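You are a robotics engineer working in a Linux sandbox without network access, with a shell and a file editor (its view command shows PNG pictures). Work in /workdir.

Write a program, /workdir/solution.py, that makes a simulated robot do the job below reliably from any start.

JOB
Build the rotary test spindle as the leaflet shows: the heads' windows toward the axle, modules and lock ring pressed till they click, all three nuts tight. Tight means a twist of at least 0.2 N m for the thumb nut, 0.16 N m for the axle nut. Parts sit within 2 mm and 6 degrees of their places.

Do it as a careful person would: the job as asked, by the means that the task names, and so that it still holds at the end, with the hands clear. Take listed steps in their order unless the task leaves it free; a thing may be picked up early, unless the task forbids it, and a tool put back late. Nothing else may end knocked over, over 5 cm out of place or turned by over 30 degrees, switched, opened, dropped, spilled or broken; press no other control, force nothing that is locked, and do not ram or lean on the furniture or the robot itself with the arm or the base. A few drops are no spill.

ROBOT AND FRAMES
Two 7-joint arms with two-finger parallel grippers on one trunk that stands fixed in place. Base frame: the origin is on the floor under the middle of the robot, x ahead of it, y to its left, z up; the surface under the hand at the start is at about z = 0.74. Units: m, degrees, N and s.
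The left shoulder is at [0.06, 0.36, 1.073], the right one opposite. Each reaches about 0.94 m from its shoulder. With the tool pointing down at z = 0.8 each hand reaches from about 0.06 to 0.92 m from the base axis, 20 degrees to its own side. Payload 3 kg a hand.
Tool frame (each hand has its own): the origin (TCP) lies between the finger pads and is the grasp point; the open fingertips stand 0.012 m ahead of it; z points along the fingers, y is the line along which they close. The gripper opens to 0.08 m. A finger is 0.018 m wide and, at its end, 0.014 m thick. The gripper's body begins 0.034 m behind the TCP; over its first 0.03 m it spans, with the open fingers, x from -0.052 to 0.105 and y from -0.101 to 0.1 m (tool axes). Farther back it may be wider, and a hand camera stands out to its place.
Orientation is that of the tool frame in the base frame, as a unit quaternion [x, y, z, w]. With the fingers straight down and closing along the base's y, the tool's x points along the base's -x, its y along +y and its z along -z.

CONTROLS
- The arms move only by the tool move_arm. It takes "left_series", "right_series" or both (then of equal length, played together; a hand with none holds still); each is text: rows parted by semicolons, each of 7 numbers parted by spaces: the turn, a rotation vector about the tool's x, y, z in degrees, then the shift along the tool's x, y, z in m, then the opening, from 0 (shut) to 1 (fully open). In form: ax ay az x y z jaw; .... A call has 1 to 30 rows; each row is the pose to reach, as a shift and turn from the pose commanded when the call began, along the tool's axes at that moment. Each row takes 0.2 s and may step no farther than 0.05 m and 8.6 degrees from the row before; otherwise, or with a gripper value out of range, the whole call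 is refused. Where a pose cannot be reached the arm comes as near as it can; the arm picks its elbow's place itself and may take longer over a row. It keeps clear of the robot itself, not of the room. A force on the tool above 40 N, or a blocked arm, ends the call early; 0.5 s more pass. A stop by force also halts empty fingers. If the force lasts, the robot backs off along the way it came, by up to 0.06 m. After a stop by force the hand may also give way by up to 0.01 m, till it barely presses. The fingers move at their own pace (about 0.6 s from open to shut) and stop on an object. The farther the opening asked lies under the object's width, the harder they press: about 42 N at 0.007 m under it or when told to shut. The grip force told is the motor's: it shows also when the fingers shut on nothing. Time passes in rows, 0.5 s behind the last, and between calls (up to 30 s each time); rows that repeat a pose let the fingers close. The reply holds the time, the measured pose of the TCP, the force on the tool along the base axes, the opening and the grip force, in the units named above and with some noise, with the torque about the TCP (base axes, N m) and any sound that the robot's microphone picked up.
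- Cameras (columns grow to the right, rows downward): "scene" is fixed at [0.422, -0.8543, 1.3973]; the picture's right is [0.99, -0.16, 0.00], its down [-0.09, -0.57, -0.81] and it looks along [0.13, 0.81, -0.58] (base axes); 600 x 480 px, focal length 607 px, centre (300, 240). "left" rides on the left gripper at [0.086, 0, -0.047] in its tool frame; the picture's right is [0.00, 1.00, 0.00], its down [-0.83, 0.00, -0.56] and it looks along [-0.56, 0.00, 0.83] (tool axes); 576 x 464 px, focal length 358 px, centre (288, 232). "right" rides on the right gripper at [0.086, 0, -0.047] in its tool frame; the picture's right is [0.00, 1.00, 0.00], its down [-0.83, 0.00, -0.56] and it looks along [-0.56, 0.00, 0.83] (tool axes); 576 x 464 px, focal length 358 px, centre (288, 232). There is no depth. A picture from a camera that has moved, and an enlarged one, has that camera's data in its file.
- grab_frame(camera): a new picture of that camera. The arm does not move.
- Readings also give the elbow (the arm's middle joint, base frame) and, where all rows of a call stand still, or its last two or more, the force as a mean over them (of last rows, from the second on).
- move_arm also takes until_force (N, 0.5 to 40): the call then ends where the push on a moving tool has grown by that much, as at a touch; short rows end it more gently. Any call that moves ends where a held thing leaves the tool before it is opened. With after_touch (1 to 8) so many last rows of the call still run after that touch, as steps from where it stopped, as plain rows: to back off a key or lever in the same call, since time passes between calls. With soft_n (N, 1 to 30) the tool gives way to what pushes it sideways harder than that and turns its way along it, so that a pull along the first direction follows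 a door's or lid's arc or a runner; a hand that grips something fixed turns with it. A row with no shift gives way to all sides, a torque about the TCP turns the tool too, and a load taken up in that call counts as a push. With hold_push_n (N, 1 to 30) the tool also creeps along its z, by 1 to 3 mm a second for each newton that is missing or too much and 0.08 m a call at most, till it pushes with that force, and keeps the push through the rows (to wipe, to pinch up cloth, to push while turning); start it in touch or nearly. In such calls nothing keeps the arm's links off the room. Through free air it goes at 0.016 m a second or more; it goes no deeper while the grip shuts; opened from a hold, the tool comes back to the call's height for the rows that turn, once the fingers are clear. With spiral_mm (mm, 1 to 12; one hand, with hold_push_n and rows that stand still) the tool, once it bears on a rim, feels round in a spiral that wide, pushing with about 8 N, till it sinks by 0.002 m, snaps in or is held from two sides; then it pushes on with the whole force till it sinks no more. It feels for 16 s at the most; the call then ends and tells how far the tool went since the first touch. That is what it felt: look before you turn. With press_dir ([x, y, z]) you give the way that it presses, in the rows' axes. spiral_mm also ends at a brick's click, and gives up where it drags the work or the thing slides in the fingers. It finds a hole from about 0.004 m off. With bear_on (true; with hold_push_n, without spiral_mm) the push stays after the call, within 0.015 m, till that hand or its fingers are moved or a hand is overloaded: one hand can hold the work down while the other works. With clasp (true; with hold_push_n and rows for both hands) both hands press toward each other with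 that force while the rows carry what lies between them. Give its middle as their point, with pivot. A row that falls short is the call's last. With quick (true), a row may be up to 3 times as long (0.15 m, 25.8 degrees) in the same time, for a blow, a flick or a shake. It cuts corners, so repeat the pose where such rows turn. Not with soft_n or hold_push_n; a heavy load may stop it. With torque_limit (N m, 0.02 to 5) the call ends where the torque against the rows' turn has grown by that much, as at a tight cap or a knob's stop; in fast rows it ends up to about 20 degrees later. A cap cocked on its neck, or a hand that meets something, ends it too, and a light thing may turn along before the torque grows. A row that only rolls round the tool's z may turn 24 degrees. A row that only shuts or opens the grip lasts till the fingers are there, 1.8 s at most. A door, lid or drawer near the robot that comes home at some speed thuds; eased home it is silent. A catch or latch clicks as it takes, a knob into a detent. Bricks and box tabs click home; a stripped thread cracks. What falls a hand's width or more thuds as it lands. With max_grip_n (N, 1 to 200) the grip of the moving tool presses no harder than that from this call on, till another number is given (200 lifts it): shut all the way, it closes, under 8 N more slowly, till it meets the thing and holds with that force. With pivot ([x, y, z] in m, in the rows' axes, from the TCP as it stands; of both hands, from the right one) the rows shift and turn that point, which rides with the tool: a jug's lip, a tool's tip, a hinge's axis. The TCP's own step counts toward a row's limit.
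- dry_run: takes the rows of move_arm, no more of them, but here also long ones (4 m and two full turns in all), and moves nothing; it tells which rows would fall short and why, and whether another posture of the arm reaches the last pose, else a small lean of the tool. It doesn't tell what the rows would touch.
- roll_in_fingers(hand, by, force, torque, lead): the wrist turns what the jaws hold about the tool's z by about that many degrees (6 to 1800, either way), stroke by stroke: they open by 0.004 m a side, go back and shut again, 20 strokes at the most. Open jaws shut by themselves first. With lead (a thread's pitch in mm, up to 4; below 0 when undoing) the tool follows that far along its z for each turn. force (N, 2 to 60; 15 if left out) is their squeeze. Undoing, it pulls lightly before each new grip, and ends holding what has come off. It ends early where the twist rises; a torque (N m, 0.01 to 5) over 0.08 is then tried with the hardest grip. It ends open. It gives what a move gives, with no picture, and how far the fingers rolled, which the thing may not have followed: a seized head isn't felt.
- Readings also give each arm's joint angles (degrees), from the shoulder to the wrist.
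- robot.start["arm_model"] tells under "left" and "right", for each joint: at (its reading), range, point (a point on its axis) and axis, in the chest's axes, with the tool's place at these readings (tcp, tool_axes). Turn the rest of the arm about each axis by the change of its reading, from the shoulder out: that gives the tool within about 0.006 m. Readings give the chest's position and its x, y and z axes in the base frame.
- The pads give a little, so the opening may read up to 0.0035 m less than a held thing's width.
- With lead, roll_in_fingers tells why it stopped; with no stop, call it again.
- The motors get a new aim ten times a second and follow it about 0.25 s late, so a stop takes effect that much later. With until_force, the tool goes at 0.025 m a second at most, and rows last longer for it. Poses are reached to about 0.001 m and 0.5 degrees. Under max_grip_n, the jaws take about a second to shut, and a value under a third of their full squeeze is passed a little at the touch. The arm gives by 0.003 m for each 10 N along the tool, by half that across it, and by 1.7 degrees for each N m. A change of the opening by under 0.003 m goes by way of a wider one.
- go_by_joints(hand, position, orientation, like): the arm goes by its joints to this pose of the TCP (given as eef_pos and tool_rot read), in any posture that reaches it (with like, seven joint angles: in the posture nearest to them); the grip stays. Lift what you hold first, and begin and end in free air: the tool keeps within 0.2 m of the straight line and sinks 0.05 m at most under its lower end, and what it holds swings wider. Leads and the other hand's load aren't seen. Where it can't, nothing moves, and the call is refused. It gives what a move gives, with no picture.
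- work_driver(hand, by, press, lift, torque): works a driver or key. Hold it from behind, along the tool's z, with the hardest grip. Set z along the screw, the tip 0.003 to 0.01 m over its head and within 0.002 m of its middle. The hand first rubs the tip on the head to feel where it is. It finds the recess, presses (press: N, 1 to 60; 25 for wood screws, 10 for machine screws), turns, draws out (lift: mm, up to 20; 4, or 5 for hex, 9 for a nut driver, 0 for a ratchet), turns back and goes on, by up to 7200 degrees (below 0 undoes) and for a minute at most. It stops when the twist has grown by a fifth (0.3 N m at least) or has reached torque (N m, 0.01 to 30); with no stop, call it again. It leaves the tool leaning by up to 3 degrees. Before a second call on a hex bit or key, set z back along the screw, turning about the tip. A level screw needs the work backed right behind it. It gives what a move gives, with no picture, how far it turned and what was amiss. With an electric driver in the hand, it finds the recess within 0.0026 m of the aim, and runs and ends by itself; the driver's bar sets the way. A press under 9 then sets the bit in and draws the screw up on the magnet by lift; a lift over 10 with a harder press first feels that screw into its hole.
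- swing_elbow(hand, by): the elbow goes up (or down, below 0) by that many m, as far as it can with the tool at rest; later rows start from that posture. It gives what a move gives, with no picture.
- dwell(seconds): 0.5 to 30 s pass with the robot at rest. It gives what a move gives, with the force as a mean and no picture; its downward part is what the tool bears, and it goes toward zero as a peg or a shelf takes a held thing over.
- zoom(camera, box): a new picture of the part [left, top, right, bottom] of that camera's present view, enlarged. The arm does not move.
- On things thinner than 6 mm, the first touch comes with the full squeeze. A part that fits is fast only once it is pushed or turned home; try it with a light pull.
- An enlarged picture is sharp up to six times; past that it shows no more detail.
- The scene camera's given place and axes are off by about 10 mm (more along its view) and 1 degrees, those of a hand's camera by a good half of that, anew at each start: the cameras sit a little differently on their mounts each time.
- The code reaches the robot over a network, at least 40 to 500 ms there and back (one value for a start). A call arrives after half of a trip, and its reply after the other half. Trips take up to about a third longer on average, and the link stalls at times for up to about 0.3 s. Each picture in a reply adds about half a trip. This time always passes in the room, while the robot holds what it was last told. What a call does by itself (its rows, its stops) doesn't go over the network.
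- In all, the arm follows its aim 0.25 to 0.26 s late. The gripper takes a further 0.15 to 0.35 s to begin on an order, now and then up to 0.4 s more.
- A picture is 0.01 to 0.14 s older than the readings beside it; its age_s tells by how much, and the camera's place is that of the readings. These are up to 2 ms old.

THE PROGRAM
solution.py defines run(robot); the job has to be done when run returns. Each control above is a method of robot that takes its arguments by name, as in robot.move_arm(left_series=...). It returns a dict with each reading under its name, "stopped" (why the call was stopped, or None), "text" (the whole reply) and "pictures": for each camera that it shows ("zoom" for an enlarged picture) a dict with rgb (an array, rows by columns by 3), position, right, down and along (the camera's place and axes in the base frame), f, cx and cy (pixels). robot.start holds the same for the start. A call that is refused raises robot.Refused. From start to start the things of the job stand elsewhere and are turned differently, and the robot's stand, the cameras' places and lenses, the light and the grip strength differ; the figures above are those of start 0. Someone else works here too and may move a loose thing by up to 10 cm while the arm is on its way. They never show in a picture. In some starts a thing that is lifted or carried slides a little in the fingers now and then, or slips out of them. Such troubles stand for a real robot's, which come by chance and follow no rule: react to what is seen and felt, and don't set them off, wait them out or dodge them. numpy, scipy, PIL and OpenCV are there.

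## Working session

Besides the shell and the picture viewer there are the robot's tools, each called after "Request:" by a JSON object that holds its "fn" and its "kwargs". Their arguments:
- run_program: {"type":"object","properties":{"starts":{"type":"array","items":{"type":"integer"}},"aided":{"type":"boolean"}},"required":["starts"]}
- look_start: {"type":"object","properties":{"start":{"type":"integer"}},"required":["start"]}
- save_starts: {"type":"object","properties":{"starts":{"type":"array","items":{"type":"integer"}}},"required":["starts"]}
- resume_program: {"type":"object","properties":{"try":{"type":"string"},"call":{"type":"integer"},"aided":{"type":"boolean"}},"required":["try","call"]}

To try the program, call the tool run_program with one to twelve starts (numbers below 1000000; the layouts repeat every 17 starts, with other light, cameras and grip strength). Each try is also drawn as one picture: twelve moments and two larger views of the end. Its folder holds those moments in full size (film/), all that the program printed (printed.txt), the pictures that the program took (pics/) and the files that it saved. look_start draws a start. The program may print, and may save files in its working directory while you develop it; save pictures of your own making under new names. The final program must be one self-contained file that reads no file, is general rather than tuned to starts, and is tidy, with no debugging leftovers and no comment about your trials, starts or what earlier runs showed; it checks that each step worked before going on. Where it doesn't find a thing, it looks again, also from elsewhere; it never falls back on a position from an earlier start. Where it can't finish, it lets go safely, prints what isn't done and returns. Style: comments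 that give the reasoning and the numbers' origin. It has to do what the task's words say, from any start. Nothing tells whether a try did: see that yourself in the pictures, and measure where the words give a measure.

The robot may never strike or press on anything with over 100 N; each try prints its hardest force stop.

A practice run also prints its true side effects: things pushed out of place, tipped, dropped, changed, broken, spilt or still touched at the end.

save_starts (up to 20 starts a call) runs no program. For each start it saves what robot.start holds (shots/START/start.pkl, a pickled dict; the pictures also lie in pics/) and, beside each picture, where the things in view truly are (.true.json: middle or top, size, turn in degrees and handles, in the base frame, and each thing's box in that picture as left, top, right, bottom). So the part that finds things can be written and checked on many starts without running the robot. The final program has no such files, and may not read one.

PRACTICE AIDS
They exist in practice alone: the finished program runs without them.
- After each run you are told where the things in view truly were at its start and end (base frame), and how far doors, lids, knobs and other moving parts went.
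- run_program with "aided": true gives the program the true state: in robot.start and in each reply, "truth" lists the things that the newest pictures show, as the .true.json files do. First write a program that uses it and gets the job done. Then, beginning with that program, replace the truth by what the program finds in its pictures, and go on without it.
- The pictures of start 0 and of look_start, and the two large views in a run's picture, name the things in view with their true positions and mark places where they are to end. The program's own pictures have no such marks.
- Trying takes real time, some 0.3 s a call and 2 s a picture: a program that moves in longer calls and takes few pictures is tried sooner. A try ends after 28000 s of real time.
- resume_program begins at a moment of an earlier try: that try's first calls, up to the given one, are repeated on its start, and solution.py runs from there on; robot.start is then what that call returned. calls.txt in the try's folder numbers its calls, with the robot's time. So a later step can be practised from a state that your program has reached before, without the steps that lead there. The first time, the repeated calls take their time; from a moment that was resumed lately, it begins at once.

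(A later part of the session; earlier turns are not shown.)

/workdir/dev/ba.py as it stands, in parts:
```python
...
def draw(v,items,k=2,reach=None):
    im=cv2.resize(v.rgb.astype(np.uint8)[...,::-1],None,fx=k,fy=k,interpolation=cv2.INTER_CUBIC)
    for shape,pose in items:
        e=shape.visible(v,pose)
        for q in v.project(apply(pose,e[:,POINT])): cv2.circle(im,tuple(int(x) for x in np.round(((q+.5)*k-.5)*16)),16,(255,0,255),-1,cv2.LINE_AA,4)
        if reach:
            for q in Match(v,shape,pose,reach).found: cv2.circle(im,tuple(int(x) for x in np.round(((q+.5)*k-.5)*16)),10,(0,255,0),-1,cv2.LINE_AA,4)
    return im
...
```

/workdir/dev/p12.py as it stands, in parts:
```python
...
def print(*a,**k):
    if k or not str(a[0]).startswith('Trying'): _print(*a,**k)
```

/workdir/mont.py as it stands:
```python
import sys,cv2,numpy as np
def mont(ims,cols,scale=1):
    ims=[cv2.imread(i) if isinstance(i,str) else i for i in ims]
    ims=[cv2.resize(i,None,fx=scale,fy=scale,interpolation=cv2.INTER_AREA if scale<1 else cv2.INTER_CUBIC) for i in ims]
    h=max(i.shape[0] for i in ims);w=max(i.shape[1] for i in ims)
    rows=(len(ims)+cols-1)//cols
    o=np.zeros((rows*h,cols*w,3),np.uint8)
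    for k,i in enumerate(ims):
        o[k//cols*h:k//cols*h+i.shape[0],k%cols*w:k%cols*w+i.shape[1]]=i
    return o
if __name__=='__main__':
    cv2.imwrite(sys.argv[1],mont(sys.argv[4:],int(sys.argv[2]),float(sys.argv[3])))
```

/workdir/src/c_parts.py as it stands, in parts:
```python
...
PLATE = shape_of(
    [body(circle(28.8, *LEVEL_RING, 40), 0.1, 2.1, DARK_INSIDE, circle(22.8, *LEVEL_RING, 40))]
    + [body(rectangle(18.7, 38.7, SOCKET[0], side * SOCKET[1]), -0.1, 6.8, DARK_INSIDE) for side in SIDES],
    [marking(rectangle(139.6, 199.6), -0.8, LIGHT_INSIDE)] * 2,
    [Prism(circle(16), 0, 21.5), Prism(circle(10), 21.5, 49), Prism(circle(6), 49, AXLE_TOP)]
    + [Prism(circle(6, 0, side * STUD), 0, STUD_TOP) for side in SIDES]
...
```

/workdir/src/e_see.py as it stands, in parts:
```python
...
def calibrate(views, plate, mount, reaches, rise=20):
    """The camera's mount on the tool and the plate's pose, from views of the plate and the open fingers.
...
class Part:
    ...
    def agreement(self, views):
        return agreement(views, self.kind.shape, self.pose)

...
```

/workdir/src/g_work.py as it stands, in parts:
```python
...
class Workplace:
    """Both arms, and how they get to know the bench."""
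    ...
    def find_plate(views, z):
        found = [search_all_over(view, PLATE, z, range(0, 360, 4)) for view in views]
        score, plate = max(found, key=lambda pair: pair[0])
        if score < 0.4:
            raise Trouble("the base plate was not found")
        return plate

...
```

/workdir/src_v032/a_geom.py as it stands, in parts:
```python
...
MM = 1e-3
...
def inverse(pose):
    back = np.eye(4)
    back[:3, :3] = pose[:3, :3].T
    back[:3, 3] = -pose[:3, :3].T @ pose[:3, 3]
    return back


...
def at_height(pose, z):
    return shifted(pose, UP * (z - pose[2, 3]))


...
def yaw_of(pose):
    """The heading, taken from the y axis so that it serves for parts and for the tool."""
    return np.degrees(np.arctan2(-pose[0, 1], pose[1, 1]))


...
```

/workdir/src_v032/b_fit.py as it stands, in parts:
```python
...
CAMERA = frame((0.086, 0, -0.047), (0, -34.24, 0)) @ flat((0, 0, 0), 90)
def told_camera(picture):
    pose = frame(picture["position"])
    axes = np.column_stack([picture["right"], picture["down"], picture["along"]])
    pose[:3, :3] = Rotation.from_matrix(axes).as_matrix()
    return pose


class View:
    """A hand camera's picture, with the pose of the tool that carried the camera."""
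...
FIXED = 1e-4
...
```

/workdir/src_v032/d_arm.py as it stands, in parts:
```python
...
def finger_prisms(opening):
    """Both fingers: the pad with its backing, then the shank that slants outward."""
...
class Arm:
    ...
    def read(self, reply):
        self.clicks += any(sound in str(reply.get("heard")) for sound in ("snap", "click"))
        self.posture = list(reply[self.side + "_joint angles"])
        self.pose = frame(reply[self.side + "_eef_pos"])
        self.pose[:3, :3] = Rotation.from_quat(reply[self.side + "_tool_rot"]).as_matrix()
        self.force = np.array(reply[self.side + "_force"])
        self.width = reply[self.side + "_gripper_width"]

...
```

Request:
{"fn": "run_program", "kwargs": {"starts": [100,101,102,103,104,105,106,107,108,109,110,111]}}

```text
start 100: the program ran to its end; ended at 1329 s after 679 calls; force stops 0; side effects: none; picture: runs/033_start100/film.png
truly, at the start (base frame, m): head bracket middle [0.365, 0.142, 0.747], turned -96.0 degrees; read head middle [0.704, 0.046, 0.749], turned -135.0 degrees; ball bearing middle [0.623, -0.339, 0.748], turned 17.0 degrees; head bracket middle [0.835, 0.187, 0.747], turned 57.0 degrees; read head middle [0.508, 0.299, 0.745], turned -2.0 degrees; ball bearing middle [0.753, -0.18, 0.744], turned 8.0 degrees; bubble level middle [0.777, 0.258, 0.746], turned 154.0 degrees; bearing spacer middle [0.431, -0.123, 0.746], turned 124.0 degrees; spindle hub middle [0.763, -0.469, 0.757], turned -171.0 degrees; code disc middle [0.655, -0.46, 0.75], turned -90.0 degrees; thumb nut middle [0.683, 0.189, 0.751], turned 3.0 degrees; interface module middle [0.568, 0.319, 0.756], turned 78.0 degrees; thumb nut middle [0.63, 0.264, 0.751], turned -70.0 degrees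; interface module middle [0.651, 0.364, 0.756], turned 110.0 degrees; lock ring middle [0.369, -0.378, 0.745], turned 6.0 degrees; axle nut middle [0.386, -0.308, 0.749], turned -37.0 degrees
truly, at the end (base frame, m): head bracket middle [0.608, -0.058, 0.763], turned 91.0 degrees; read head middle [0.607, -0.163, 0.773], turned -90.0 degrees; head bracket middle [0.607, -0.179, 0.763], turned -90.0 degrees; read head middle [0.608, -0.074, 0.773], turned 90.0 degrees; ball bearing middle [0.608, -0.118, 0.802], turned 61.0 degrees; bubble level middle [0.56, -0.184, 0.762], turned 64.0 degrees; spindle hub middle [0.607, -0.118, 0.793], turned -142.0 degrees; code disc middle [0.607, -0.117, 0.786], turned -53.0 degrees; thumb nut middle [0.608, -0.198, 0.775], turned 91.0 degrees; interface module middle [0.657, -0.052, 0.772], turned 90.0 degrees; thumb nut middle [0.607, -0.038, 0.775], turned 20.0 degrees; interface module middle [0.658, -0.184, 0.772], turned 90.0 degrees; lock ring middle [0.607, -0.118, 0.798], turned 36.0 degrees; axle nut middle [0.607, -0.118, 0.816], turned 115.0 degrees; kitting tray middle [0.625, -0.405, 0.744], turned -90.0 degrees
Trying again, as stopped in row 8 (left hand): the held thing left the tool; the commanded pose is now the measured one.
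Trying again, as the head bracket is not where it was.
Trying again, as stopped in row 16 (left hand): the held thing left the tool; the commanded pose is now the measured one.
The spindle is built.

start 101: the program ran to its end; ended at 904 s after 514 calls; force stops 0; side effects: none; picture: runs/033_start101/film.png
truly, at the start (base frame, m): head bracket middle [0.473, 0.046, 0.747], turned 110.0 degrees; read head middle [0.715, -0.153, 0.745], turned -37.0 degrees; ball bearing middle [0.458, -0.475, 0.744], turned 105.0 degrees; head bracket middle [0.402, 0.095, 0.747], turned 104.0 degrees; read head middle [0.696, 0.321, 0.749], turned 25.0 degrees; ball bearing middle [0.663, -0.546, 0.744], turned -33.0 degrees; bubble level middle [0.65, 0.273, 0.75], turned 50.0 degrees; bearing spacer middle [0.716, -0.268, 0.75], turned 45.0 degrees; spindle hub middle [0.389, -0.287, 0.757], turned -8.0 degrees; code disc middle [0.645, -0.379, 0.75], turned -19.0 degrees; thumb nut middle [0.813, 0.375, 0.747], turned -170.0 degrees; interface module middle [0.565, 0.299, 0.76], turned 13.0 degrees; thumb nut middle [0.666, 0.186, 0.751], turned -65.0 degrees; interface module middle [0.588, 0.221, 0.76], turned -61.0 degrees; lock ring middle [0.444, -0.2, 0.745], turned -96.0 degrees; axle nut middle [0.781, -0.359, 0.749], turned -127.0 degrees
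truly, at the end (base frame, m): head bracket middle [0.609, -0.13, 0.763], turned -91.0 degrees; read head middle [0.609, -0.115, 0.773], turned -91.0 degrees; head bracket middle [0.609, -0.009, 0.763], turned 90.0 degrees; read head middle [0.609, -0.025, 0.773], turned 90.0 degrees; ball bearing middle [0.609, -0.07, 0.802], turned 1.0 degrees; bubble level middle [0.56, -0.136, 0.762], turned -37.0 degrees; spindle hub middle [0.609, -0.07, 0.793], turned 1.0 degrees; code disc middle [0.608, -0.07, 0.786], turned 8.0 degrees; thumb nut middle [0.609, -0.15, 0.775], turned -108.0 degrees; interface module middle [0.659, -0.136, 0.772], turned -90.0 degrees; thumb nut middle [0.609, 0.01, 0.775], turned 37.0 degrees; interface module middle [0.659, -0.004, 0.772], turned -90.0 degrees; lock ring middle [0.609, -0.07, 0.798], turned -95.0 degrees; axle nut middle [0.609, -0.07, 0.816], turned 38.0 degrees; kitting tray middle [0.625, -0.355, 0.744], turned -90.0 degrees
The spindle is built.

start 102: the program ran to its end; ended at 983 s after 515 calls; force stops 0; side effects: none; picture: runs/033_start102/film.png
truly, at the start (base frame, m): head bracket middle [0.412, 0.232, 0.747], turned 21.0 degrees; read head middle [0.662, 0.191, 0.749], turned -97.0 degrees; ball bearing middle [0.516, -0.366, 0.744], turned -91.0 degrees; head bracket middle [0.681, 0.15, 0.751], turned 7.0 degrees; read head middle [0.794, -0.125, 0.745], turned 145.0 degrees; ball bearing middle [0.545, 0.034, 0.744], turned -45.0 degrees; bubble level middle [0.707, 0.206, 0.75], turned -179.0 degrees; bearing spacer middle [0.689, -0.244, 0.75], turned 21.0 degrees; spindle hub middle [0.617, -0.283, 0.761], turned -90.0 degrees; code disc middle [0.705, -0.36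, 0.75], turned -90.0 degrees; thumb nut middle [0.792, 0.083, 0.747], turned 0.0 degrees; interface module middle [0.596, 0.253, 0.76], turned -63.0 degrees; thumb nut middle [0.837, 0.354, 0.747], turned 75.0 degrees; interface module middle [0.837, 0.279, 0.756], turned -4.0 degrees; lock ring middle [0.827, -0.289, 0.745], turned 12.0 degrees; axle nut middle [0.454, -0.225, 0.749], turned -35.0 degrees
truly, at the end (base frame, m): head bracket middle [0.659, -0.079, 0.763], turned -89.0 degrees; read head middle [0.659, -0.064, 0.773], turned -89.0 degrees; ball bearing middle [0.659, -0.019, 0.802], turned -48.0 degrees; bubble level middle [0.612, -0.085, 0.762], turned 102.0 degrees; bearing spacer middle [0.659, -0.019, 0.792], turned 37.0 degrees; spindle hub middle [0.659, -0.019, 0.793], turned -71.0 degrees; code disc middle [0.659, -0.019, 0.786], turned -62.0 degrees; thumb nut middle [0.66, -0.099, 0.775], turned 47.0 degrees; interface module middle [0.708, 0.048, 0.772], turned -90.0 degrees; interface module middle [0.709, -0.084, 0.772], turned -89.0 degrees; lock ring middle [0.659, -0.019, 0.798], turned 36.0 degrees; axle nut middle [0.659, -0.019, 0.816], turned 121.0 degrees; kitting tray middle [0.675, -0.305, 0.744], turned -90.0 degrees; kitting tray middle [0.675, 0.265, 0.744], turned -90.0 degrees
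The spindle is built.

start 103: the program ran to its end; ended at 1101 s after 592 calls; force stops 0; side effects: none; picture: runs/033_start103/film.png
truly, at the start (base frame, m): head bracket middle [0.463, 0.154, 0.747], turned 172.0 degrees; read head middle [0.458, 0.223, 0.745], turned 29.0 degrees; ball bearing middle [0.657, -0.205, 0.748], turned 83.0 degrees; head bracket middle [0.807, 0.361, 0.747], turned 155.0 degrees; read head middle [0.766, 0.008, 0.745], turned 159.0 degrees; ball bearing middle [0.455, -0.013, 0.744], turned 72.0 degrees; bubble level middle [0.566, 0.18, 0.75], turned -171.0 degrees; bearing spacer middle [0.543, -0.107, 0.746], turned -78.0 degrees; spindle hub middle [0.456, 0.065, 0.757], turned 135.0 degrees; code disc middle [0.602, -0.366, 0.75], turned -114.0 degrees; thumb nut middle [0.59, 0.351, 0.751], turned 18.0 degrees; interface module middle [0.65, 0.242, 0.76], turned 16.0 degrees; thumb nut middle [0.752, 0.113, 0.747], turned -60.0 degrees; interface module middle [0.368, 0.111, 0.756], turned -159.0 degrees; lock ring middle [0.532, -0.273, 0.749], turned -155.0 degrees; axle nut middle [0.622, -0.272, 0.753], turned 138.0 degrees
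truly, at the end (base frame, m): head bracket middle [0.609, 0.09, 0.763], turned 90.0 degrees; read head middle [0.609, 0.075, 0.773], turned 90.0 degrees; ball bearing middle [0.609, 0.03, 0.802], turned 107.0 degrees; head bracket middle [0.608, -0.03, 0.763], turned -90.0 degrees; read head middle [0.608, -0.015, 0.773], turned -90.0 degrees; bubble level middle [0.561, -0.036, 0.762], turned 110.0 degrees; spindle hub middle [0.609, 0.031, 0.793], turned 138.0 degrees; code disc middle [0.609, 0.03, 0.786], turned -74.0 degrees; thumb nut middle [0.609, 0.11, 0.775], turned 113.0 degrees; interface module middle [0.659, -0.036, 0.772], turned -90.0 degrees; thumb nut middle [0.609, -0.05, 0.775], turned -10.0 degrees; interface module middle [0.659, 0.096, 0.772], turned -90.0 degrees; lock ring middle [0.609, 0.031, 0.798], turned -60.0 degrees; axle nut middle [0.609, 0.03, 0.816], turned -62.0 degrees; kitting tray middle [0.597, -0.304, 0.744], turned -114.0 degrees; kitting tray middle [0.618, 0.301, 0.744], turned -90.0 degrees
Trying again, as stopped in row 8 (right hand): the held thing left the tool; the commanded pose is now the measured one.
The spindle is built.

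start 104: the program ran to its end; ended at 1139 s after 598 calls; force stops 0; side effects: none; picture: runs/033_start104/film.png
truly, at the start (base frame, m): head bracket middle [0.461, 0.268, 0.747], turned 114.0 degrees; read head middle [0.895, 0.379, 0.745], turned 70.0 degrees; ball bearing middle [0.802, -0.141, 0.744], turned 119.0 degrees; head bracket middle [0.722, 0.426, 0.747], turned 27.0 degrees; read head middle [0.509, 0.394, 0.745], turned 115.0 degrees; ball bearing middle [0.462, -0.36, 0.744], turned -50.0 degrees; bubble level middle [0.68, 0.367, 0.75], turned -144.0 degrees; bearing spacer middle [0.78, 0.059, 0.746], turned -115.0 degrees; spindle hub middle [0.551, -0.182, 0.757], turned 155.0 degrees; code disc middle [0.736, -0.376, 0.75], turned -91.0 degrees; thumb nut middle [0.702, 0.278, 0.751], turned -121.0 degrees; interface module middle [0.628, 0.312, 0.76], turned 137.0 degrees; thumb nut middle [0.613, 0.15, 0.751], turned -90.0 degrees; interface module middle [0.728, 0.11, 0.756], turned 48.0 degrees; lock ring middle [0.718, -0.247, 0.749], turned -64.0 degrees; axle nut middle [0.791, -0.025, 0.749], turned -174.0 degrees
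truly, at the end (base frame, m): head bracket middle [0.658, 0.04, 0.763], turned 90.0 degrees; read head middle [0.659, -0.066, 0.773], turned -90.0 degrees; ball bearing middle [0.659, -0.02, 0.802], turned 178.0 degrees; head bracket middle [0.659, -0.081, 0.763], turned -90.0 degrees; read head middle [0.658, 0.025, 0.773], turned 90.0 degrees; ball bearing middle [0.659, -0.021, 0.782], turned -20.0 degrees; bubble level middle [0.611, -0.087, 0.762], turned 124.0 degrees; bearing spacer middle [0.659, -0.021, 0.792], turned -156.0 degrees; spindle hub middle [0.659, -0.02, 0.793], turned 155.0 degrees; code disc middle [0.658, -0.02, 0.786], turned -69.0 degrees; thumb nut middle [0.659, -0.101, 0.775], turned -56.0 degrees; interface module middle [0.709, 0.046, 0.772], turned 90.0 degrees; thumb nut middle [0.658, 0.059, 0.775], turned 37.0 degrees; interface module middle [0.709, -0.086, 0.772], turned 90.0 degrees; lock ring middle [0.659, -0.02, 0.798], turned -53.0 degrees; axle nut middle [0.659, -0.021, 0.816], turned 22.0 degrees
Trying again, as stopped in row 7 (left hand): the held thing left the tool; the commanded pose is now the measured one.
The spindle is built.

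start 105: the program ran to its end; ended at 1023 s after 541 calls; force stops 0; side effects: none; picture: runs/033_start105/film.png
truly, at the start (base frame, m): head bracket middle [0.434, 0.433, 0.747], turned 91.0 degrees; read head middle [0.615, 0.382, 0.749], turned 149.0 degrees; ball bearing middle [0.446, -0.204, 0.744], turned -179.0 degrees; head bracket middle [0.418, 0.203, 0.747], turned -91.0 degrees; read head middle [0.787, -0.064, 0.745], turned -156.0 degrees; ball bearing middle [0.492, -0.141, 0.744], turned -44.0 degrees; bubble level middle [0.494, 0.158, 0.746], turned -133.0 degrees; bearing spacer middle [0.758, -0.138, 0.75], turned -143.0 degrees; spindle hub middle [0.915, -0.259, 0.757], turned 110.0 degrees; code disc middle [0.648, -0.263, 0.75], turned 108.0 degrees; thumb nut middle [0.507, -0.007, 0.747], turned 8.0 degrees; interface module middle [0.731, 0.2, 0.76], turned 169.0 degrees; thumb nut middle [0.665, 0.307, 0.751], turned 63.0 degrees; interface module middle [0.802, 0.492, 0.756], turned 167.0 degrees; lock ring middle [0.43, -0.293, 0.745], turned -147.0 degrees; axle nut middle [0.442, -0.021, 0.749], turned 170.0 degrees
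truly, at the end (base frame, m): head bracket middle [0.657, 0.091, 0.763], turned 90.0 degrees; read head middle [0.658, 0.076, 0.773], turned 90.0 degrees; head bracket middle [0.658, -0.03, 0.763], turned -90.0 degrees; bubble level middle [0.61, -0.036, 0.762], turned 156.0 degrees; spindle hub middle [0.657, 0.03, 0.793], turned 163.0 degrees; code disc middle [0.657, 0.03, 0.786], turned 137.0 degrees; thumb nut middle [0.657, 0.11, 0.775], turned 143.0 degrees; interface module middle [0.707, 0.097, 0.772], turned 90.0 degrees; thumb nut middle [0.658, -0.05, 0.775], turned 147.0 degrees; interface module middle [0.708, -0.035, 0.772], turned 90.0 degrees; lock ring middle [0.657, 0.03, 0.798], turned -123.0 degrees; axle nut middle [0.658, 0.03, 0.816], turned -28.0 degrees; kitting tray middle [0.681, 0.302, 0.744], turned -88.0 degrees; kitting tray middle [0.675, -0.255, 0.744], turned -90.0 degrees
The spindle is built.

start 106: the program ran to its end; ended at 1179 s after 656 calls; force stops 0; side effects: none; picture: runs/033_start106/film.png
truly, at the start (base frame, m): head bracket middle [0.454, -0.011, 0.747], turned -156.0 degrees; read head middle [0.684, 0.145, 0.749], turned 144.0 degrees; ball bearing middle [0.5, -0.141, 0.744], turned 112.0 degrees; head bracket middle [0.44, 0.133, 0.747], turned -97.0 degrees; read head middle [0.816, 0.04, 0.745], turned 94.0 degrees; ball bearing middle [0.825, -0.434, 0.744], turned -5.0 degrees; bubble level middle [0.51, -0.081, 0.746], turned -27.0 degrees; bearing spacer middle [0.67, -0.343, 0.75], turned -174.0 degrees; spindle hub middle [0.471, -0.235, 0.757], turned 23.0 degrees; code disc middle [0.705, -0.46, 0.75], turned -90.0 degrees; thumb nut middle [0.882, 0.272, 0.747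], turned 106.0 degrees; interface module middle [0.685, 0.246, 0.76], turned -151.0 degrees; thumb nut middle [0.539, -0.015, 0.747], turned -118.0 degrees; interface module middle [0.817, 0.214, 0.756], turned 152.0 degrees; lock ring middle [0.456, -0.351, 0.745], turned -64.0 degrees; axle nut middle [0.447, -0.494, 0.749], turned -76.0 degrees
truly, at the end (base frame, m): head bracket middle [0.661, -0.059, 0.763], turned 90.0 degrees; read head middle [0.66, -0.075, 0.773], turned 90.0 degrees; ball bearing middle [0.66, -0.12, 0.782], turned 111.0 degrees; head bracket middle [0.66, -0.18, 0.763], turned -90.0 degrees; read head middle [0.66, -0.165, 0.773], turned -90.0 degrees; ball bearing middle [0.66, -0.12, 0.802], turned 65.0 degrees; bubble level middle [0.612, -0.185, 0.762], turned -83.0 degrees; spindle hub middle [0.66, -0.119, 0.793], turned 33.0 degrees; code disc middle [0.66, -0.12, 0.786], turned -54.0 degrees; thumb nut middle [0.66, -0.2, 0.775], turned -123.0 degrees; interface module middle [0.71, -0.054, 0.772], turned 90.0 degrees; thumb nut middle [0.66, -0.04, 0.775], turned -9.0 degrees; interface module middle [0.71, -0.186, 0.772], turned 90.0 degrees; lock ring middle [0.66, -0.119, 0.798], turned -40.0 degrees; axle nut middle [0.66, -0.12, 0.816], turned 108.0 degrees; kitting tray middle [0.675, -0.405, 0.744], turned -90.0 degrees
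Trying again, as stopped in row 18 (right hand): the held thing left the tool; the commanded pose is now the measured one.
Trying again, as stopped in row 7 (right hand): the held thing left the tool; the commanded pose is now the measured one.
Trying again, as stopped in row 11 (right hand): the held thing left the tool; the commanded pose is now the measured one.
The spindle is built.

start 107: the program ran to its end; ended at 1561 s after 678 calls; force stops 0; side effects: none; picture: runs/033_start107/film.png
truly, at the start (base frame, m): head bracket middle [0.82, 0.43, 0.747], turned 143.0 degrees; read head middle [0.58, 0.464, 0.745], turned -129.0 degrees; ball bearing middle [0.714, -0.106, 0.744], turned 86.0 degrees; head bracket middle [0.658, 0.349, 0.751], turned -58.0 degrees; read head middle [0.802, 0.362, 0.745], turned 35.0 degrees; ball bearing middle [0.597, 0.164, 0.744], turned 45.0 degrees; bubble level middle [0.376, 0.249, 0.746], turned 73.0 degrees; bearing spacer middle [0.715, 0.004, 0.746], turned -24.0 degrees; spindle hub middle [0.444, -0.074, 0.757], turned 96.0 degrees; code disc middle [0.666, -0.349, 0.75], turned -94.0 degrees; thumb nut middle [0.892, 0.26, 0.747], turned 33.0 degrees; interface module middle [0.811, 0.291, 0.756], turned -134.0 degrees; thumb nut middle [0.511, 0.431, 0.749], turned 35.0 degrees; interface module middle [0.566, 0.307, 0.76], turned -119.0 degrees; lock ring middle [0.387, -0.161, 0.745], turned -154.0 degrees; axle nut middle [0.561, -0.279, 0.753], turned 175.0 degrees
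truly, at the end (base frame, m): head bracket middle [0.607, 0.09, 0.763], turned 90.0 degrees; ball bearing middle [0.607, 0.03, 0.802], turned 93.0 degrees; head bracket middle [0.607, -0.031, 0.763], turned -90.0 degrees; read head middle [0.607, 0.075, 0.773], turned 90.0 degrees; bubble level middle [0.559, -0.036, 0.762], turned -4.0 degrees; spindle hub middle [0.607, 0.029, 0.793], turned 109.0 degrees; code disc middle [0.608, 0.029, 0.786], turned -57.0 degrees; thumb nut middle [0.607, 0.109, 0.775], turned 160.0 degrees; interface module middle [0.657, -0.037, 0.772], turned -90.0 degrees; thumb nut middle [0.607, -0.051, 0.775], turned 81.0 degrees; interface module middle [0.657, 0.095, 0.772], turned -90.0 degrees; lock ring middle [0.607, 0.029, 0.798], turned -149.0 degrees; axle nut middle [0.607, 0.029, 0.816], turned -25.0 degrees; kitting tray middle [0.625, 0.315, 0.744], turned -90.0 degrees; kitting tray middle [0.64, -0.292, 0.744], turned -94.0 degrees
Trying again, as no thumb nut was found.
Trying again, as the thumb nut did not find its guide.
Trying again, as the read head is not where it was.
The spindle is built.

start 108: the program ran to its end; ended at 1029 s after 593 calls; force stops 0; side effects: none; picture: runs/033_start108/film.png
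truly, at the start (base frame, m): head bracket middle [0.557, 0.078, 0.751], turned -25.0 degrees; read head middle [0.763, 0.125, 0.745], turned -107.0 degrees; ball bearing middle [0.473, -0.097, 0.744], turned -69.0 degrees; head bracket middle [0.576, 0.267, 0.747], turned 54.0 degrees; read head middle [0.555, 0.009, 0.749], turned -136.0 degrees; ball bearing middle [0.586, -0.418, 0.748], turned -164.0 degrees; bubble level middle [0.624, 0.064, 0.75], turned 114.0 degrees; bearing spacer middle [0.734, -0.207, 0.746], turned 124.0 degrees; spindle hub middle [0.374, -0.193, 0.757], turned 92.0 degrees; code disc middle [0.655, -0.51, 0.75], turned -90.0 degrees; thumb nut middle [0.669, 0.161, 0.751], turned 15.0 degrees; interface module middle [0.444, 0.073, 0.756], turned -42.0 degrees; thumb nut middle [0.396, 0.098, 0.747], turned 59.0 degrees; interface module middle [0.549, 0.33, 0.756], turned -67.0 degrees; lock ring middle [0.389, -0.386, 0.745], turned 37.0 degrees; axle nut middle [0.807, -0.484, 0.749], turned -7.0 degrees
truly, at the end (base frame, m): head bracket middle [0.609, -0.109, 0.763], turned 90.0 degrees; read head middle [0.609, -0.214, 0.773], turned -90.0 degrees; head bracket middle [0.609, -0.23, 0.763], turned -90.0 degrees; ball bearing middle [0.609, -0.169, 0.802], turned -146.0 degrees; bubble level middle [0.561, -0.235, 0.762], turned 70.0 degrees; spindle hub middle [0.609, -0.169, 0.793], turned 79.0 degrees; code disc middle [0.609, -0.169, 0.786], turned -61.0 degrees; thumb nut middle [0.609, -0.249, 0.775], turned -15.0 degrees; interface module middle [0.659, -0.103, 0.772], turned -90.0 degrees; thumb nut middle [0.609, -0.089, 0.775], turned 144.0 degrees; interface module middle [0.659, -0.235, 0.772], turned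 -90.0 degrees; lock ring middle [0.609, -0.169, 0.798], turned 54.0 degrees; axle nut middle [0.609, -0.169, 0.816], turned 168.0 degrees; kitting tray middle [0.625, -0.455, 0.744], turned -90.0 degrees
Trying again, as the thumb nut is not where it was.
The spindle is built.

start 109: the program ran to its end; ended at 1083 s after 589 calls; force stops 0; side effects: none; picture: runs/033_start109/film.png
truly, at the start (base frame, m): head bracket middle [0.759, 0.208, 0.747], turned 76.0 degrees; read head middle [0.713, 0.156, 0.749], turned -155.0 degrees; ball bearing middle [0.732, -0.012, 0.744], turned -94.0 degrees; head bracket middle [0.685, 0.47, 0.747], turned -109.0 degrees; read head middle [0.459, 0.318, 0.745], turned -90.0 degrees; ball bearing middle [0.699, -0.231, 0.744], turned -6.0 degrees; bubble level middle [0.473, 0.166, 0.746], turned 130.0 degrees; bearing spacer middle [0.536, -0.154, 0.746], turned 146.0 degrees; spindle hub middle [0.456, -0.093, 0.757], turned -78.0 degrees; code disc middle [0.562, -0.352, 0.75], turned -86.0 degrees; thumb nut middle [0.55, 0.19, 0.751], turned -69.0 degrees; interface module middle [0.796, 0.366, 0.756], turned -22.0 degrees; thumb nut middle [0.4, 0.293, 0.747], turned -63.0 degrees; interface module middle [0.697, 0.373, 0.76], turned -177.0 degrees; lock ring middle [0.501, -0.463, 0.745], turned -165.0 degrees; axle nut middle [0.708, -0.286, 0.749], turned 83.0 degrees
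truly, at the end (base frame, m): head bracket middle [0.607, -0.08, 0.763], turned -89.0 degrees; read head middle [0.607, -0.064, 0.773], turned -89.0 degrees; ball bearing middle [0.607, -0.019, 0.802], turned -26.0 degrees; head bracket middle [0.607, 0.041, 0.763], turned 90.0 degrees; read head middle [0.607, 0.026, 0.773], turned 90.0 degrees; bubble level middle [0.56, -0.086, 0.762], turned 58.0 degrees; bearing spacer middle [0.607, -0.019, 0.792], turned 131.0 degrees; spindle hub middle [0.607, -0.019, 0.793], turned -71.0 degrees; code disc middle [0.607, -0.019, 0.786], turned -47.0 degrees; thumb nut middle [0.608, -0.099, 0.775], turned 19.0 degrees; interface module middle [0.658, -0.085, 0.772], turned -90.0 degrees; thumb nut middle [0.607, 0.061, 0.775], turned 29.0 degrees; interface module middle [0.657, 0.047, 0.772], turned 91.0 degrees; lock ring middle [0.607, -0.019, 0.798], turned -163.0 degrees; axle nut middle [0.607, -0.019, 0.816], turned -106.0 degrees; kitting tray middle [0.528, -0.299, 0.744], turned -86.0 degrees
Trying again, as the head bracket is not where it was.
The spindle is built.

start 110: the program ran to its end; ended at 908 s after 538 calls; force stops 0; side effects: none; picture: runs/033_start110/film.png
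truly, at the start (base frame, m): head bracket middle [0.589, 0.146, 0.751], turned -47.0 degrees; read head middle [0.738, -0.017, 0.745], turned -34.0 degrees; ball bearing middle [0.449, 0.009, 0.744], turned 3.0 degrees; head bracket middle [0.479, 0.222, 0.751], turned 103.0 degrees; read head middle [0.841, 0.185, 0.745], turned 153.0 degrees; ball bearing middle [0.841, -0.354, 0.744], turned -17.0 degrees; bubble level middle [0.504, -0.049, 0.746], turned -23.0 degrees; bearing spacer middle [0.762, -0.312, 0.746], turned -98.0 degrees; spindle hub middle [0.733, -0.113, 0.757], turned -25.0 degrees; code disc middle [0.608, -0.299, 0.75], turned 68.0 degrees; thumb nut middle [0.715, 0.41, 0.747], turned 107.0 degrees; interface module middle [0.501, 0.316, 0.76], turned -118.0 degrees; thumb nut middle [0.7, 0.063, 0.747], turned -43.0 degrees; interface module middle [0.484, 0.142, 0.76], turned 83.0 degrees; lock ring middle [0.473, -0.162, 0.745], turned -87.0 degrees; axle nut middle [0.57, -0.45, 0.753], turned 172.0 degrees
truly, at the end (base frame, m): head bracket middle [0.609, -0.01, 0.763], turned 89.0 degrees; head bracket middle [0.609, -0.131, 0.763], turned -90.0 degrees; read head middle [0.609, -0.116, 0.773], turned -90.0 degrees; ball bearing middle [0.609, -0.071, 0.802], turned 12.0 degrees; bubble level middle [0.561, -0.137, 0.762], turned -27.0 degrees; spindle hub middle [0.61, -0.071, 0.793], turned 3.0 degrees; code disc middle [0.61, -0.071, 0.786], turned 88.0 degrees; thumb nut middle [0.609, 0.009, 0.775], turned -174.0 degrees; interface module middle [0.66, -0.136, 0.772], turned -90.0 degrees; thumb nut middle [0.61, -0.151, 0.775], turned 54.0 degrees; interface module middle [0.659, -0.004, 0.772], turned 91.0 degrees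; lock ring middle [0.61, -0.071, 0.798], turned -86.0 degrees; axle nut middle [0.609, -0.071, 0.816], turned -9.0 degrees; kitting tray middle [0.625, -0.355, 0.744], turned -90.0 degrees; kitting tray middle [0.543, 0.216, 0.744], turned -97.0 degrees
The spindle is built.

start 111: the program ran to its end; ended at 939 s after 535 calls; force stops 1, the hardest at 40 N; side effects: none; picture: runs/033_start111/film.png
truly, at the start (base frame, m): head bracket middle [0.764, 0.441, 0.747], turned -20.0 degrees; read head middle [0.775, 0.36, 0.745], turned 173.0 degrees; ball bearing middle [0.465, -0.344, 0.744], turned 155.0 degrees; head bracket middle [0.623, 0.308, 0.751], turned 117.0 degrees; read head middle [0.455, 0.065, 0.745], turned 125.0 degrees; ball bearing middle [0.426, -0.164, 0.744], turned 135.0 degrees; bubble level middle [0.68, -0.115, 0.746], turned 55.0 degrees; bearing spacer middle [0.696, -0.205, 0.75], turned -169.0 degrees; spindle hub middle [0.439, -0.074, 0.757], turned -123.0 degrees; code disc middle [0.622, -0.309, 0.75], turned 22.0 degrees; thumb nut middle [0.759, 0.061, 0.747], turned -119.0 degrees; interface module middle [0.549, 0.307, 0.76], turned -101.0 degrees; interface module middle [0.772, 0.145, 0.756], turned 154.0 degrees; lock ring middle [0.357, -0.081, 0.745], turned 15.0 degrees; axle nut middle [0.72, -0.03, 0.749], turned -100.0 degrees; kitting tray middle [0.644, -0.264, 0.744], turned -89.0 degrees
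truly, at the end (base frame, m): head bracket middle [0.607, -0.029, 0.763], turned -89.0 degrees; head bracket middle [0.607, 0.092, 0.763], turned 90.0 degrees; read head middle [0.607, 0.076, 0.773], turned 90.0 degrees; ball bearing middle [0.607, 0.031, 0.802], turned 142.0 degrees; bubble level middle [0.559, -0.036, 0.762], turned 0.0 degrees; spindle hub middle [0.607, 0.031, 0.793], turned -106.0 degrees; code disc middle [0.608, 0.031, 0.786], turned 53.0 degrees; thumb nut middle [0.607, -0.049, 0.775], turned -57.0 degrees; interface module middle [0.657, 0.097, 0.772], turned -90.0 degrees; thumb nut middle [0.607, 0.111, 0.775], turned -139.0 degrees; interface module middle [0.657, -0.035, 0.772], turned 90.0 degrees; lock ring middle [0.607, 0.031, 0.798], turned 34.0 degrees; axle nut middle [0.607, 0.031, 0.816], turned 46.0 degrees; kitting tray middle [0.625, 0.315, 0.744], turned -90.0 degrees; kitting tray middle [0.644, -0.264, 0.744], turned -89.0 degrees
Looking again, as stopped in row 17 (left hand): the force on the tool passed its limit at 40 N (the readings are from after the stop); the commanded pose is now the measured one.
The spindle is built.
```

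```bash
cd /workdir; cp solution.py solution_033.py; rm -rf src_v033; cp -r src src_v033; cat v/reg.txt; ls runs/033_start111 runs/033_start111/film; head -60 runs/033_start111/calls.txt | cut -c1-260
```

```text
4 17 657 e disc [ 675. -172.] old [ 677. -138.  838.] t89 0.35 new [ 677. -170.  756.] t7 0.78 ok
9 17 692 e disc [ 715. -131.] old [ 705. -115.  780.] t128 0.30 new [ 677. -169.  756.] t7 0.82 ok
19 20 742 le hub [ 598. -218.] old [ 599. -218.  761.] t0 0.70 new [ 599. -218.  761.] t0 0.72 ok
22 21 405 module [704.   6.] old [717. -28. 747.] t75 0.54 new [706.   8. 755.] t90 0.81 ok
25 21 426 module [ 582. -113.] old [595. -78. 763.] t154 0.50 new [604. -76. 746.] t115 0.58 NONE
26 21 432 module [ 640. -186.] old [ 614. -189.  774.] t66 0.50 new [ 653. -196.  754.] t3 0.11 NONE
28 21 490 module [705.   6.] old [718. -28. 747.] t75 0.51 new [706.   8. 755.] t90 0.80 ok
29 21 496 module [ 709. -185.] old [ 712. -187.  754.] t101 0.56 new [ 715. -176.  743.] t83 1.00 NONE
32 21 515 module [ 836. -138.] old [ 875. -144.  752.] t41 0.58 new [839. -90. 773.] t86 0.33 NONE
58 29 559 module [ 734. -213.] old [ 710. -182.  750.] t64 0.60 new [ 715. -209.  743.] t88 0.68 NONE
82 52 415 mb nut [716.  25.] old [722.  27. 743.] t2 0.79 new [722.  27. 747.] t178 0.88 ok
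83 52 464 mb nut [468. -87.] old [470. -89. 743.] t1 0.79 new [470. -89. 746.] t179 0.90 ok
86 52 505 mb nut [468. -87.] old [470. -89. 743.] t4 0.81 new [470. -89. 746.] t178 0.89 ok
90 52 556 mb nut [468. -87.] old [470. -89. 743.] t2 0.80 new [470. -89. 747.] t179 0.91 ok
91 52 602 mb nut [468. -87.] old [470. -90. 743.] t1 0.82 new [470. -90. 747.] t179 0.90 ok
92 52 650 mb nut [468. -88.] old [470. -90. 743.] t1 0.82 new [470. -90. 746.] t180 0.91 ok
93 52 698 mb nut [467. -88.] old [469. -90. 743.] t3 0.79 new [469. -90. 747.] t180 0.90 ok
mean s 29.77568517593627
runs/033_start111:
calls.txt
film
film.png
pics
printed.txt
solution.py

runs/033_start111/film:
00_0s.png
01_38s.png
02_65s.png
03_103s.png
04_180s.png
05_223s.png
06_309s.png
07_382s.png
08_532s.png
09_732s.png
10_814s.png
11_939s.png
1 3.0 s move_arm
2 5.6 s move_arm
3 5.8 s grab_frame
4 8.5 s move_arm
5 8.6 s grab_frame
6 11.5 s move_arm
7 11.6 s grab_frame
8 14.3 s move_arm
9 14.5 s grab_frame
10 16.9 s move_arm
11 17.2 s grab_frame
12 23.5 s move_arm
13 23.6 s grab_frame
14 26.6 s move_arm
15 26.7 s grab_frame
16 30.4 s move_arm
17 30.5 s grab_frame
18 33.4 s move_arm
19 33.5 s grab_frame
20 38.1 s move_arm
21 42.1 s move_arm
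22 46.5 s move_arm
23 46.7 s grab_frame
24 49.4 s move_arm
25 49.5 s grab_frame
26 52.4 s move_arm
27 52.5 s grab_frame
28 55.2 s move_arm
29 55.4 s grab_frame
30 57.8 s move_arm
31 58.0 s grab_frame
32 65.3 s move_arm
33 65.5 s grab_frame
34 68.4 s move_arm
35 68.5 s grab_frame
36 72.0 s move_arm
37 72.2 s grab_frame
38 75.1 s move_arm
39 75.2 s grab_frame
40 79.8 s move_arm
41 83.9 s move_arm
42 85.5 s move_arm
43 89.6 s move_arm
44 91.7 s move_arm
45 91.8 s grab_frame
46 94.5 s move_arm
47 94.7 s grab_frame
48 97.6 s move_arm
49 97.7 s grab_frame
50 100.4 s move_arm
51 100.5 s grab_frame
52 103.2 s move_arm
53 103.3 s grab_frame
54 108.3 s move_arm
55 108.4 s grab_frame
56 111.3 s move_arm
57 111.4 s grab_frame
58 114.9 s move_arm
59 115.0 s grab_frame
60 117.9 s move_arm
```

View /workdir/runs/033_start111/film.png

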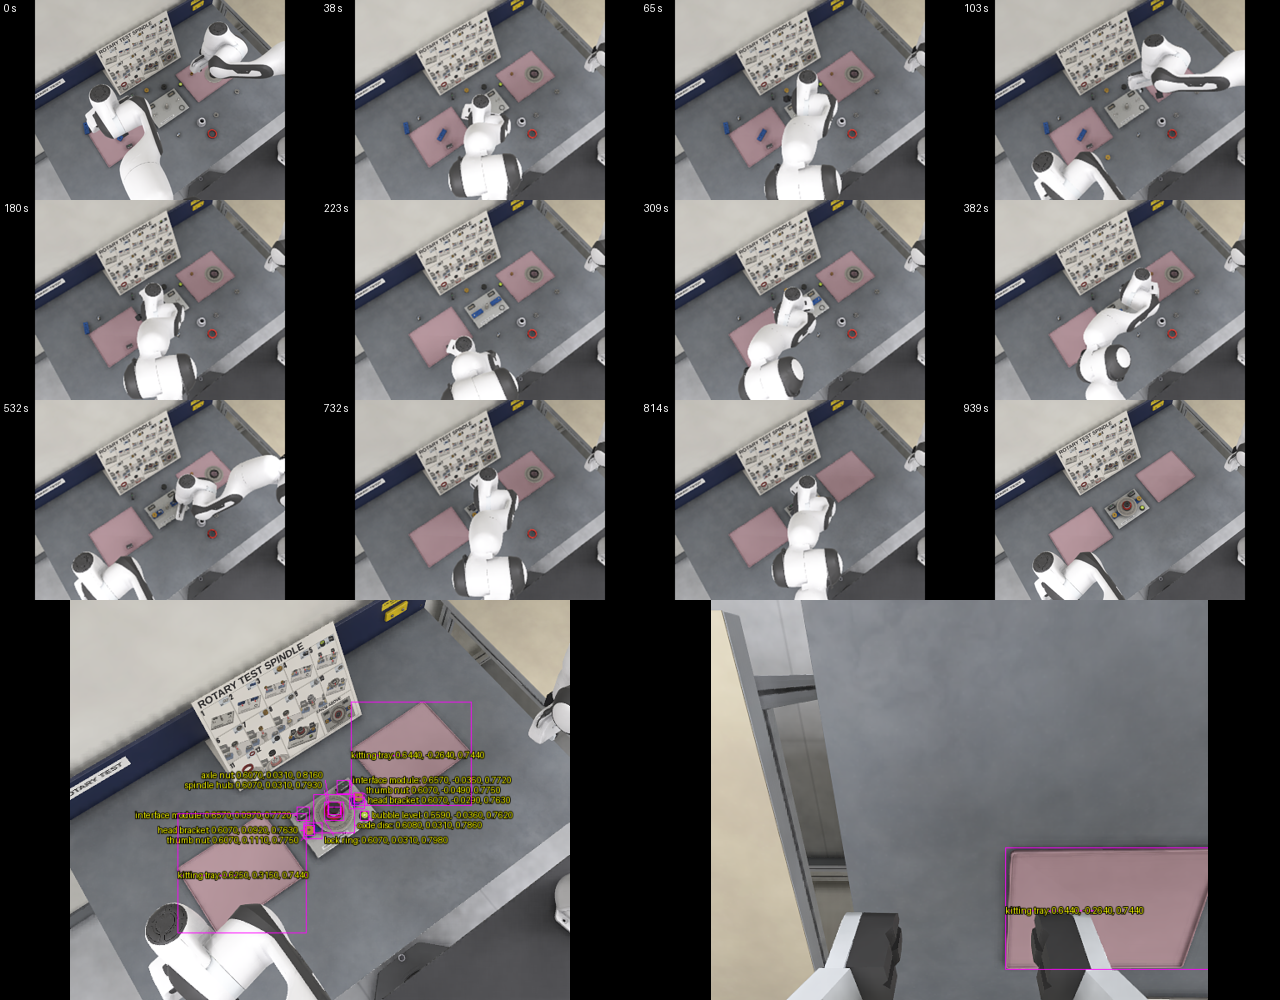

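```bash
cd /workdir; ls runs/033_start111/pics | head -30; cat > dev/t52.py <<'EOF'
exec(open('/workdir/dev/ba.py').read())
import os
def firsts(run,skip=0):
    fs=sorted(f for f in glob.glob(f'/workdir/runs/{run}/pics/*_left.png') if '/000_' not in f)[skip:skip+9]
    vs=[]
    for f in fs:
        j=json.load(open(f[:-3]+'json'));j['rgb']=cv2.imread(f)[...,::-1]
        v=View(j,told_camera(j)@inverse(CAMERA),CAMERA);v.hiding=[(p,v.tool) for p in finger_prisms(.08)];vs.append(v)
    return vs[:5],vs[5:]
if __name__=='__main__':
  ims=[]
  for skip in (0,9):
    far,near=firsts('033_start111',skip)
    p=Workplace.find_plate(far,.756);print(p[:3,3],yaw_of(p))
    m,q=calibrate(near,p,CAMERA,(24,16,10,6,4));print(q[:3,3],yaw_of(q),(m-CAMERA)[:3,3]*1e3,[round(agreement([v],PLATE,q,MM),2) for v in near])
    ims+=[draw(v,[(PLATE,q)],1) for v in near]
    m,q=calibrate(near+far,at_height(q,.756),m,(16,10,6,4,3,2,2),rise=FIXED);print(q[:3,3],yaw_of(q),(m-CAMERA)[:3,3]*1e3,[round(agreement([v],PLATE,q,MM),2) for v in near])
  cv2.imwrite('v/a.png',cv2.resize(np.vstack([np.hstack(ims[:4]),np.hstack(ims[4:])]),None,fx=.75,fy=.75,interpolation=cv2.INTER_AREA))
EOF
python3 dev/t52.py
```

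```text
000_left.json
000_left.png
000_right.json
000_right.png
000_scene.json
000_scene.png
004_left.json
004_left.png
006_left.json
006_left.png
009_left.json
009_left.png
011_left.json
011_left.png
014_left.json
014_left.png
017_left.json
017_left.png
019_left.json
019_left.png
022_left.json
022_left.png
024_left.json
024_left.png
030_left.json
030_left.png
032_left.json
032_left.png
035_left.json
035_left.png
[0.615 0.031 0.756] -0.0
[0.61  0.029 0.755] -0.02056487873695921 [ 1.646 -3.219  2.509] [np.float64(1.0), np.float64(1.0), np.float64(1.0), np.float64(1.0)]
[0.609 0.029 0.756] 0.05356997236234731 [ 1.568 -3.212  1.601] [np.float64(1.0), np.float64(1.0), np.float64(1.0), np.float64(1.0)]
[0.614 0.032 0.756] -0.0
[0.61  0.029 0.755] 0.16869522313821708 [ 1.805 -3.405  2.468] [np.float64(1.0), np.float64(1.0), np.float64(1.0), np.float64(1.0)]
[0.61  0.029 0.756] 0.0660863522909239 [ 1.563 -3.202  1.617] [np.float64(1.0), np.float64(1.0), np.float64(1.0), np.float64(1.0)]
```

View /workdir/v/a.png

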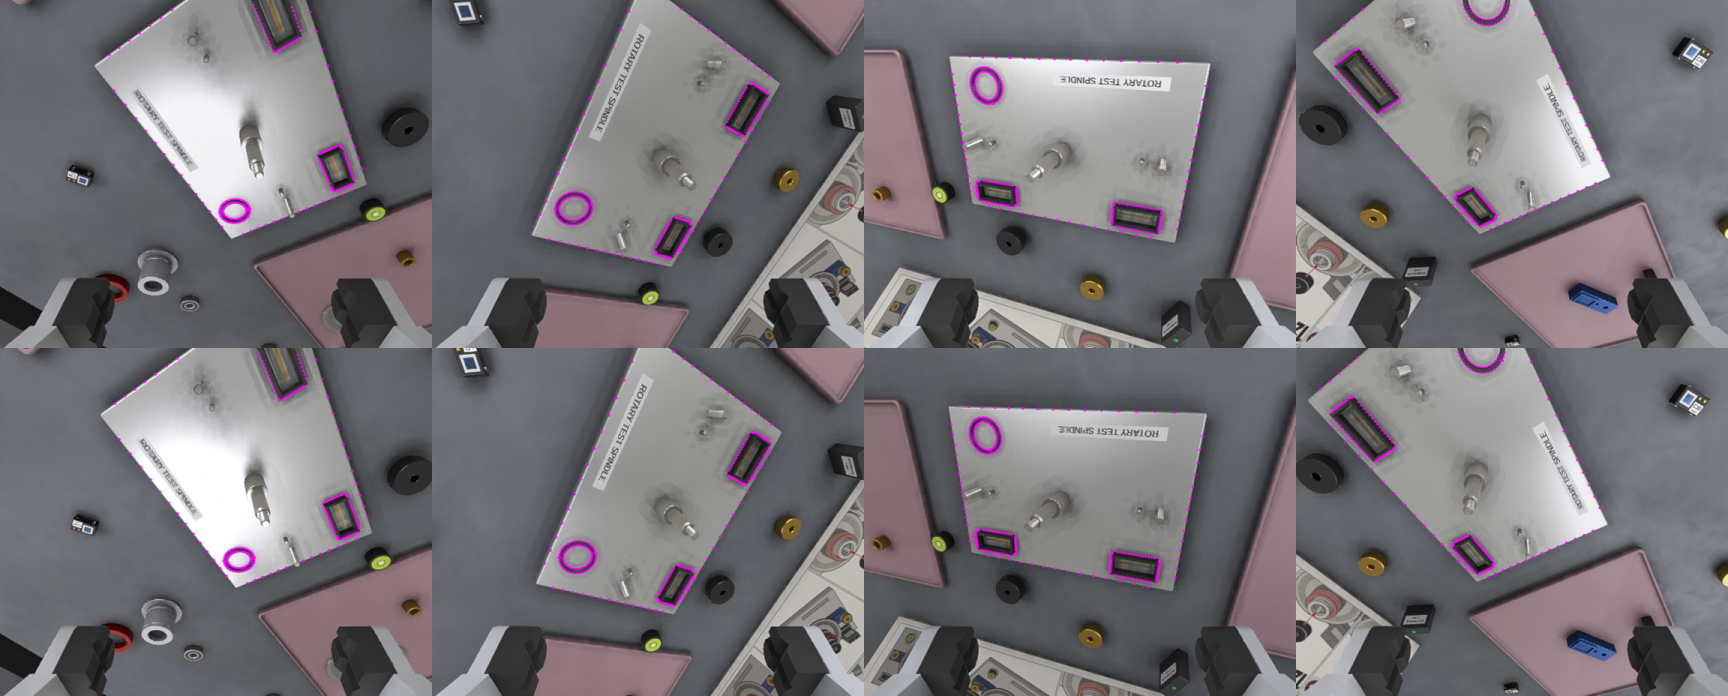

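```bash
cd /workdir; cat > solution.py <<'EOF'
def run(robot):
    s=robot.start
    print(s["text"][:900])
    for k in range(4):
        r=robot.move_arm(left_series="; ".join(f"0 0 0 0 0 {i*0.001:.4f} 0.05" for i in range(1,26)),until_force=3.0)
        print(r["stopped"],r["left_eef_pos"],r["left_force"],r["left_gripper_width"],r["left_grasp_force"],r.get("heard"))
        r=robot.move_arm(left_series="0 0 0 0 0 -0.01 0.05; 0 0 0 0 0 -0.0163 0.05")
        print('up',r["left_eef_pos"],r["left_force"])
EOF
```

```text
(no output)
```

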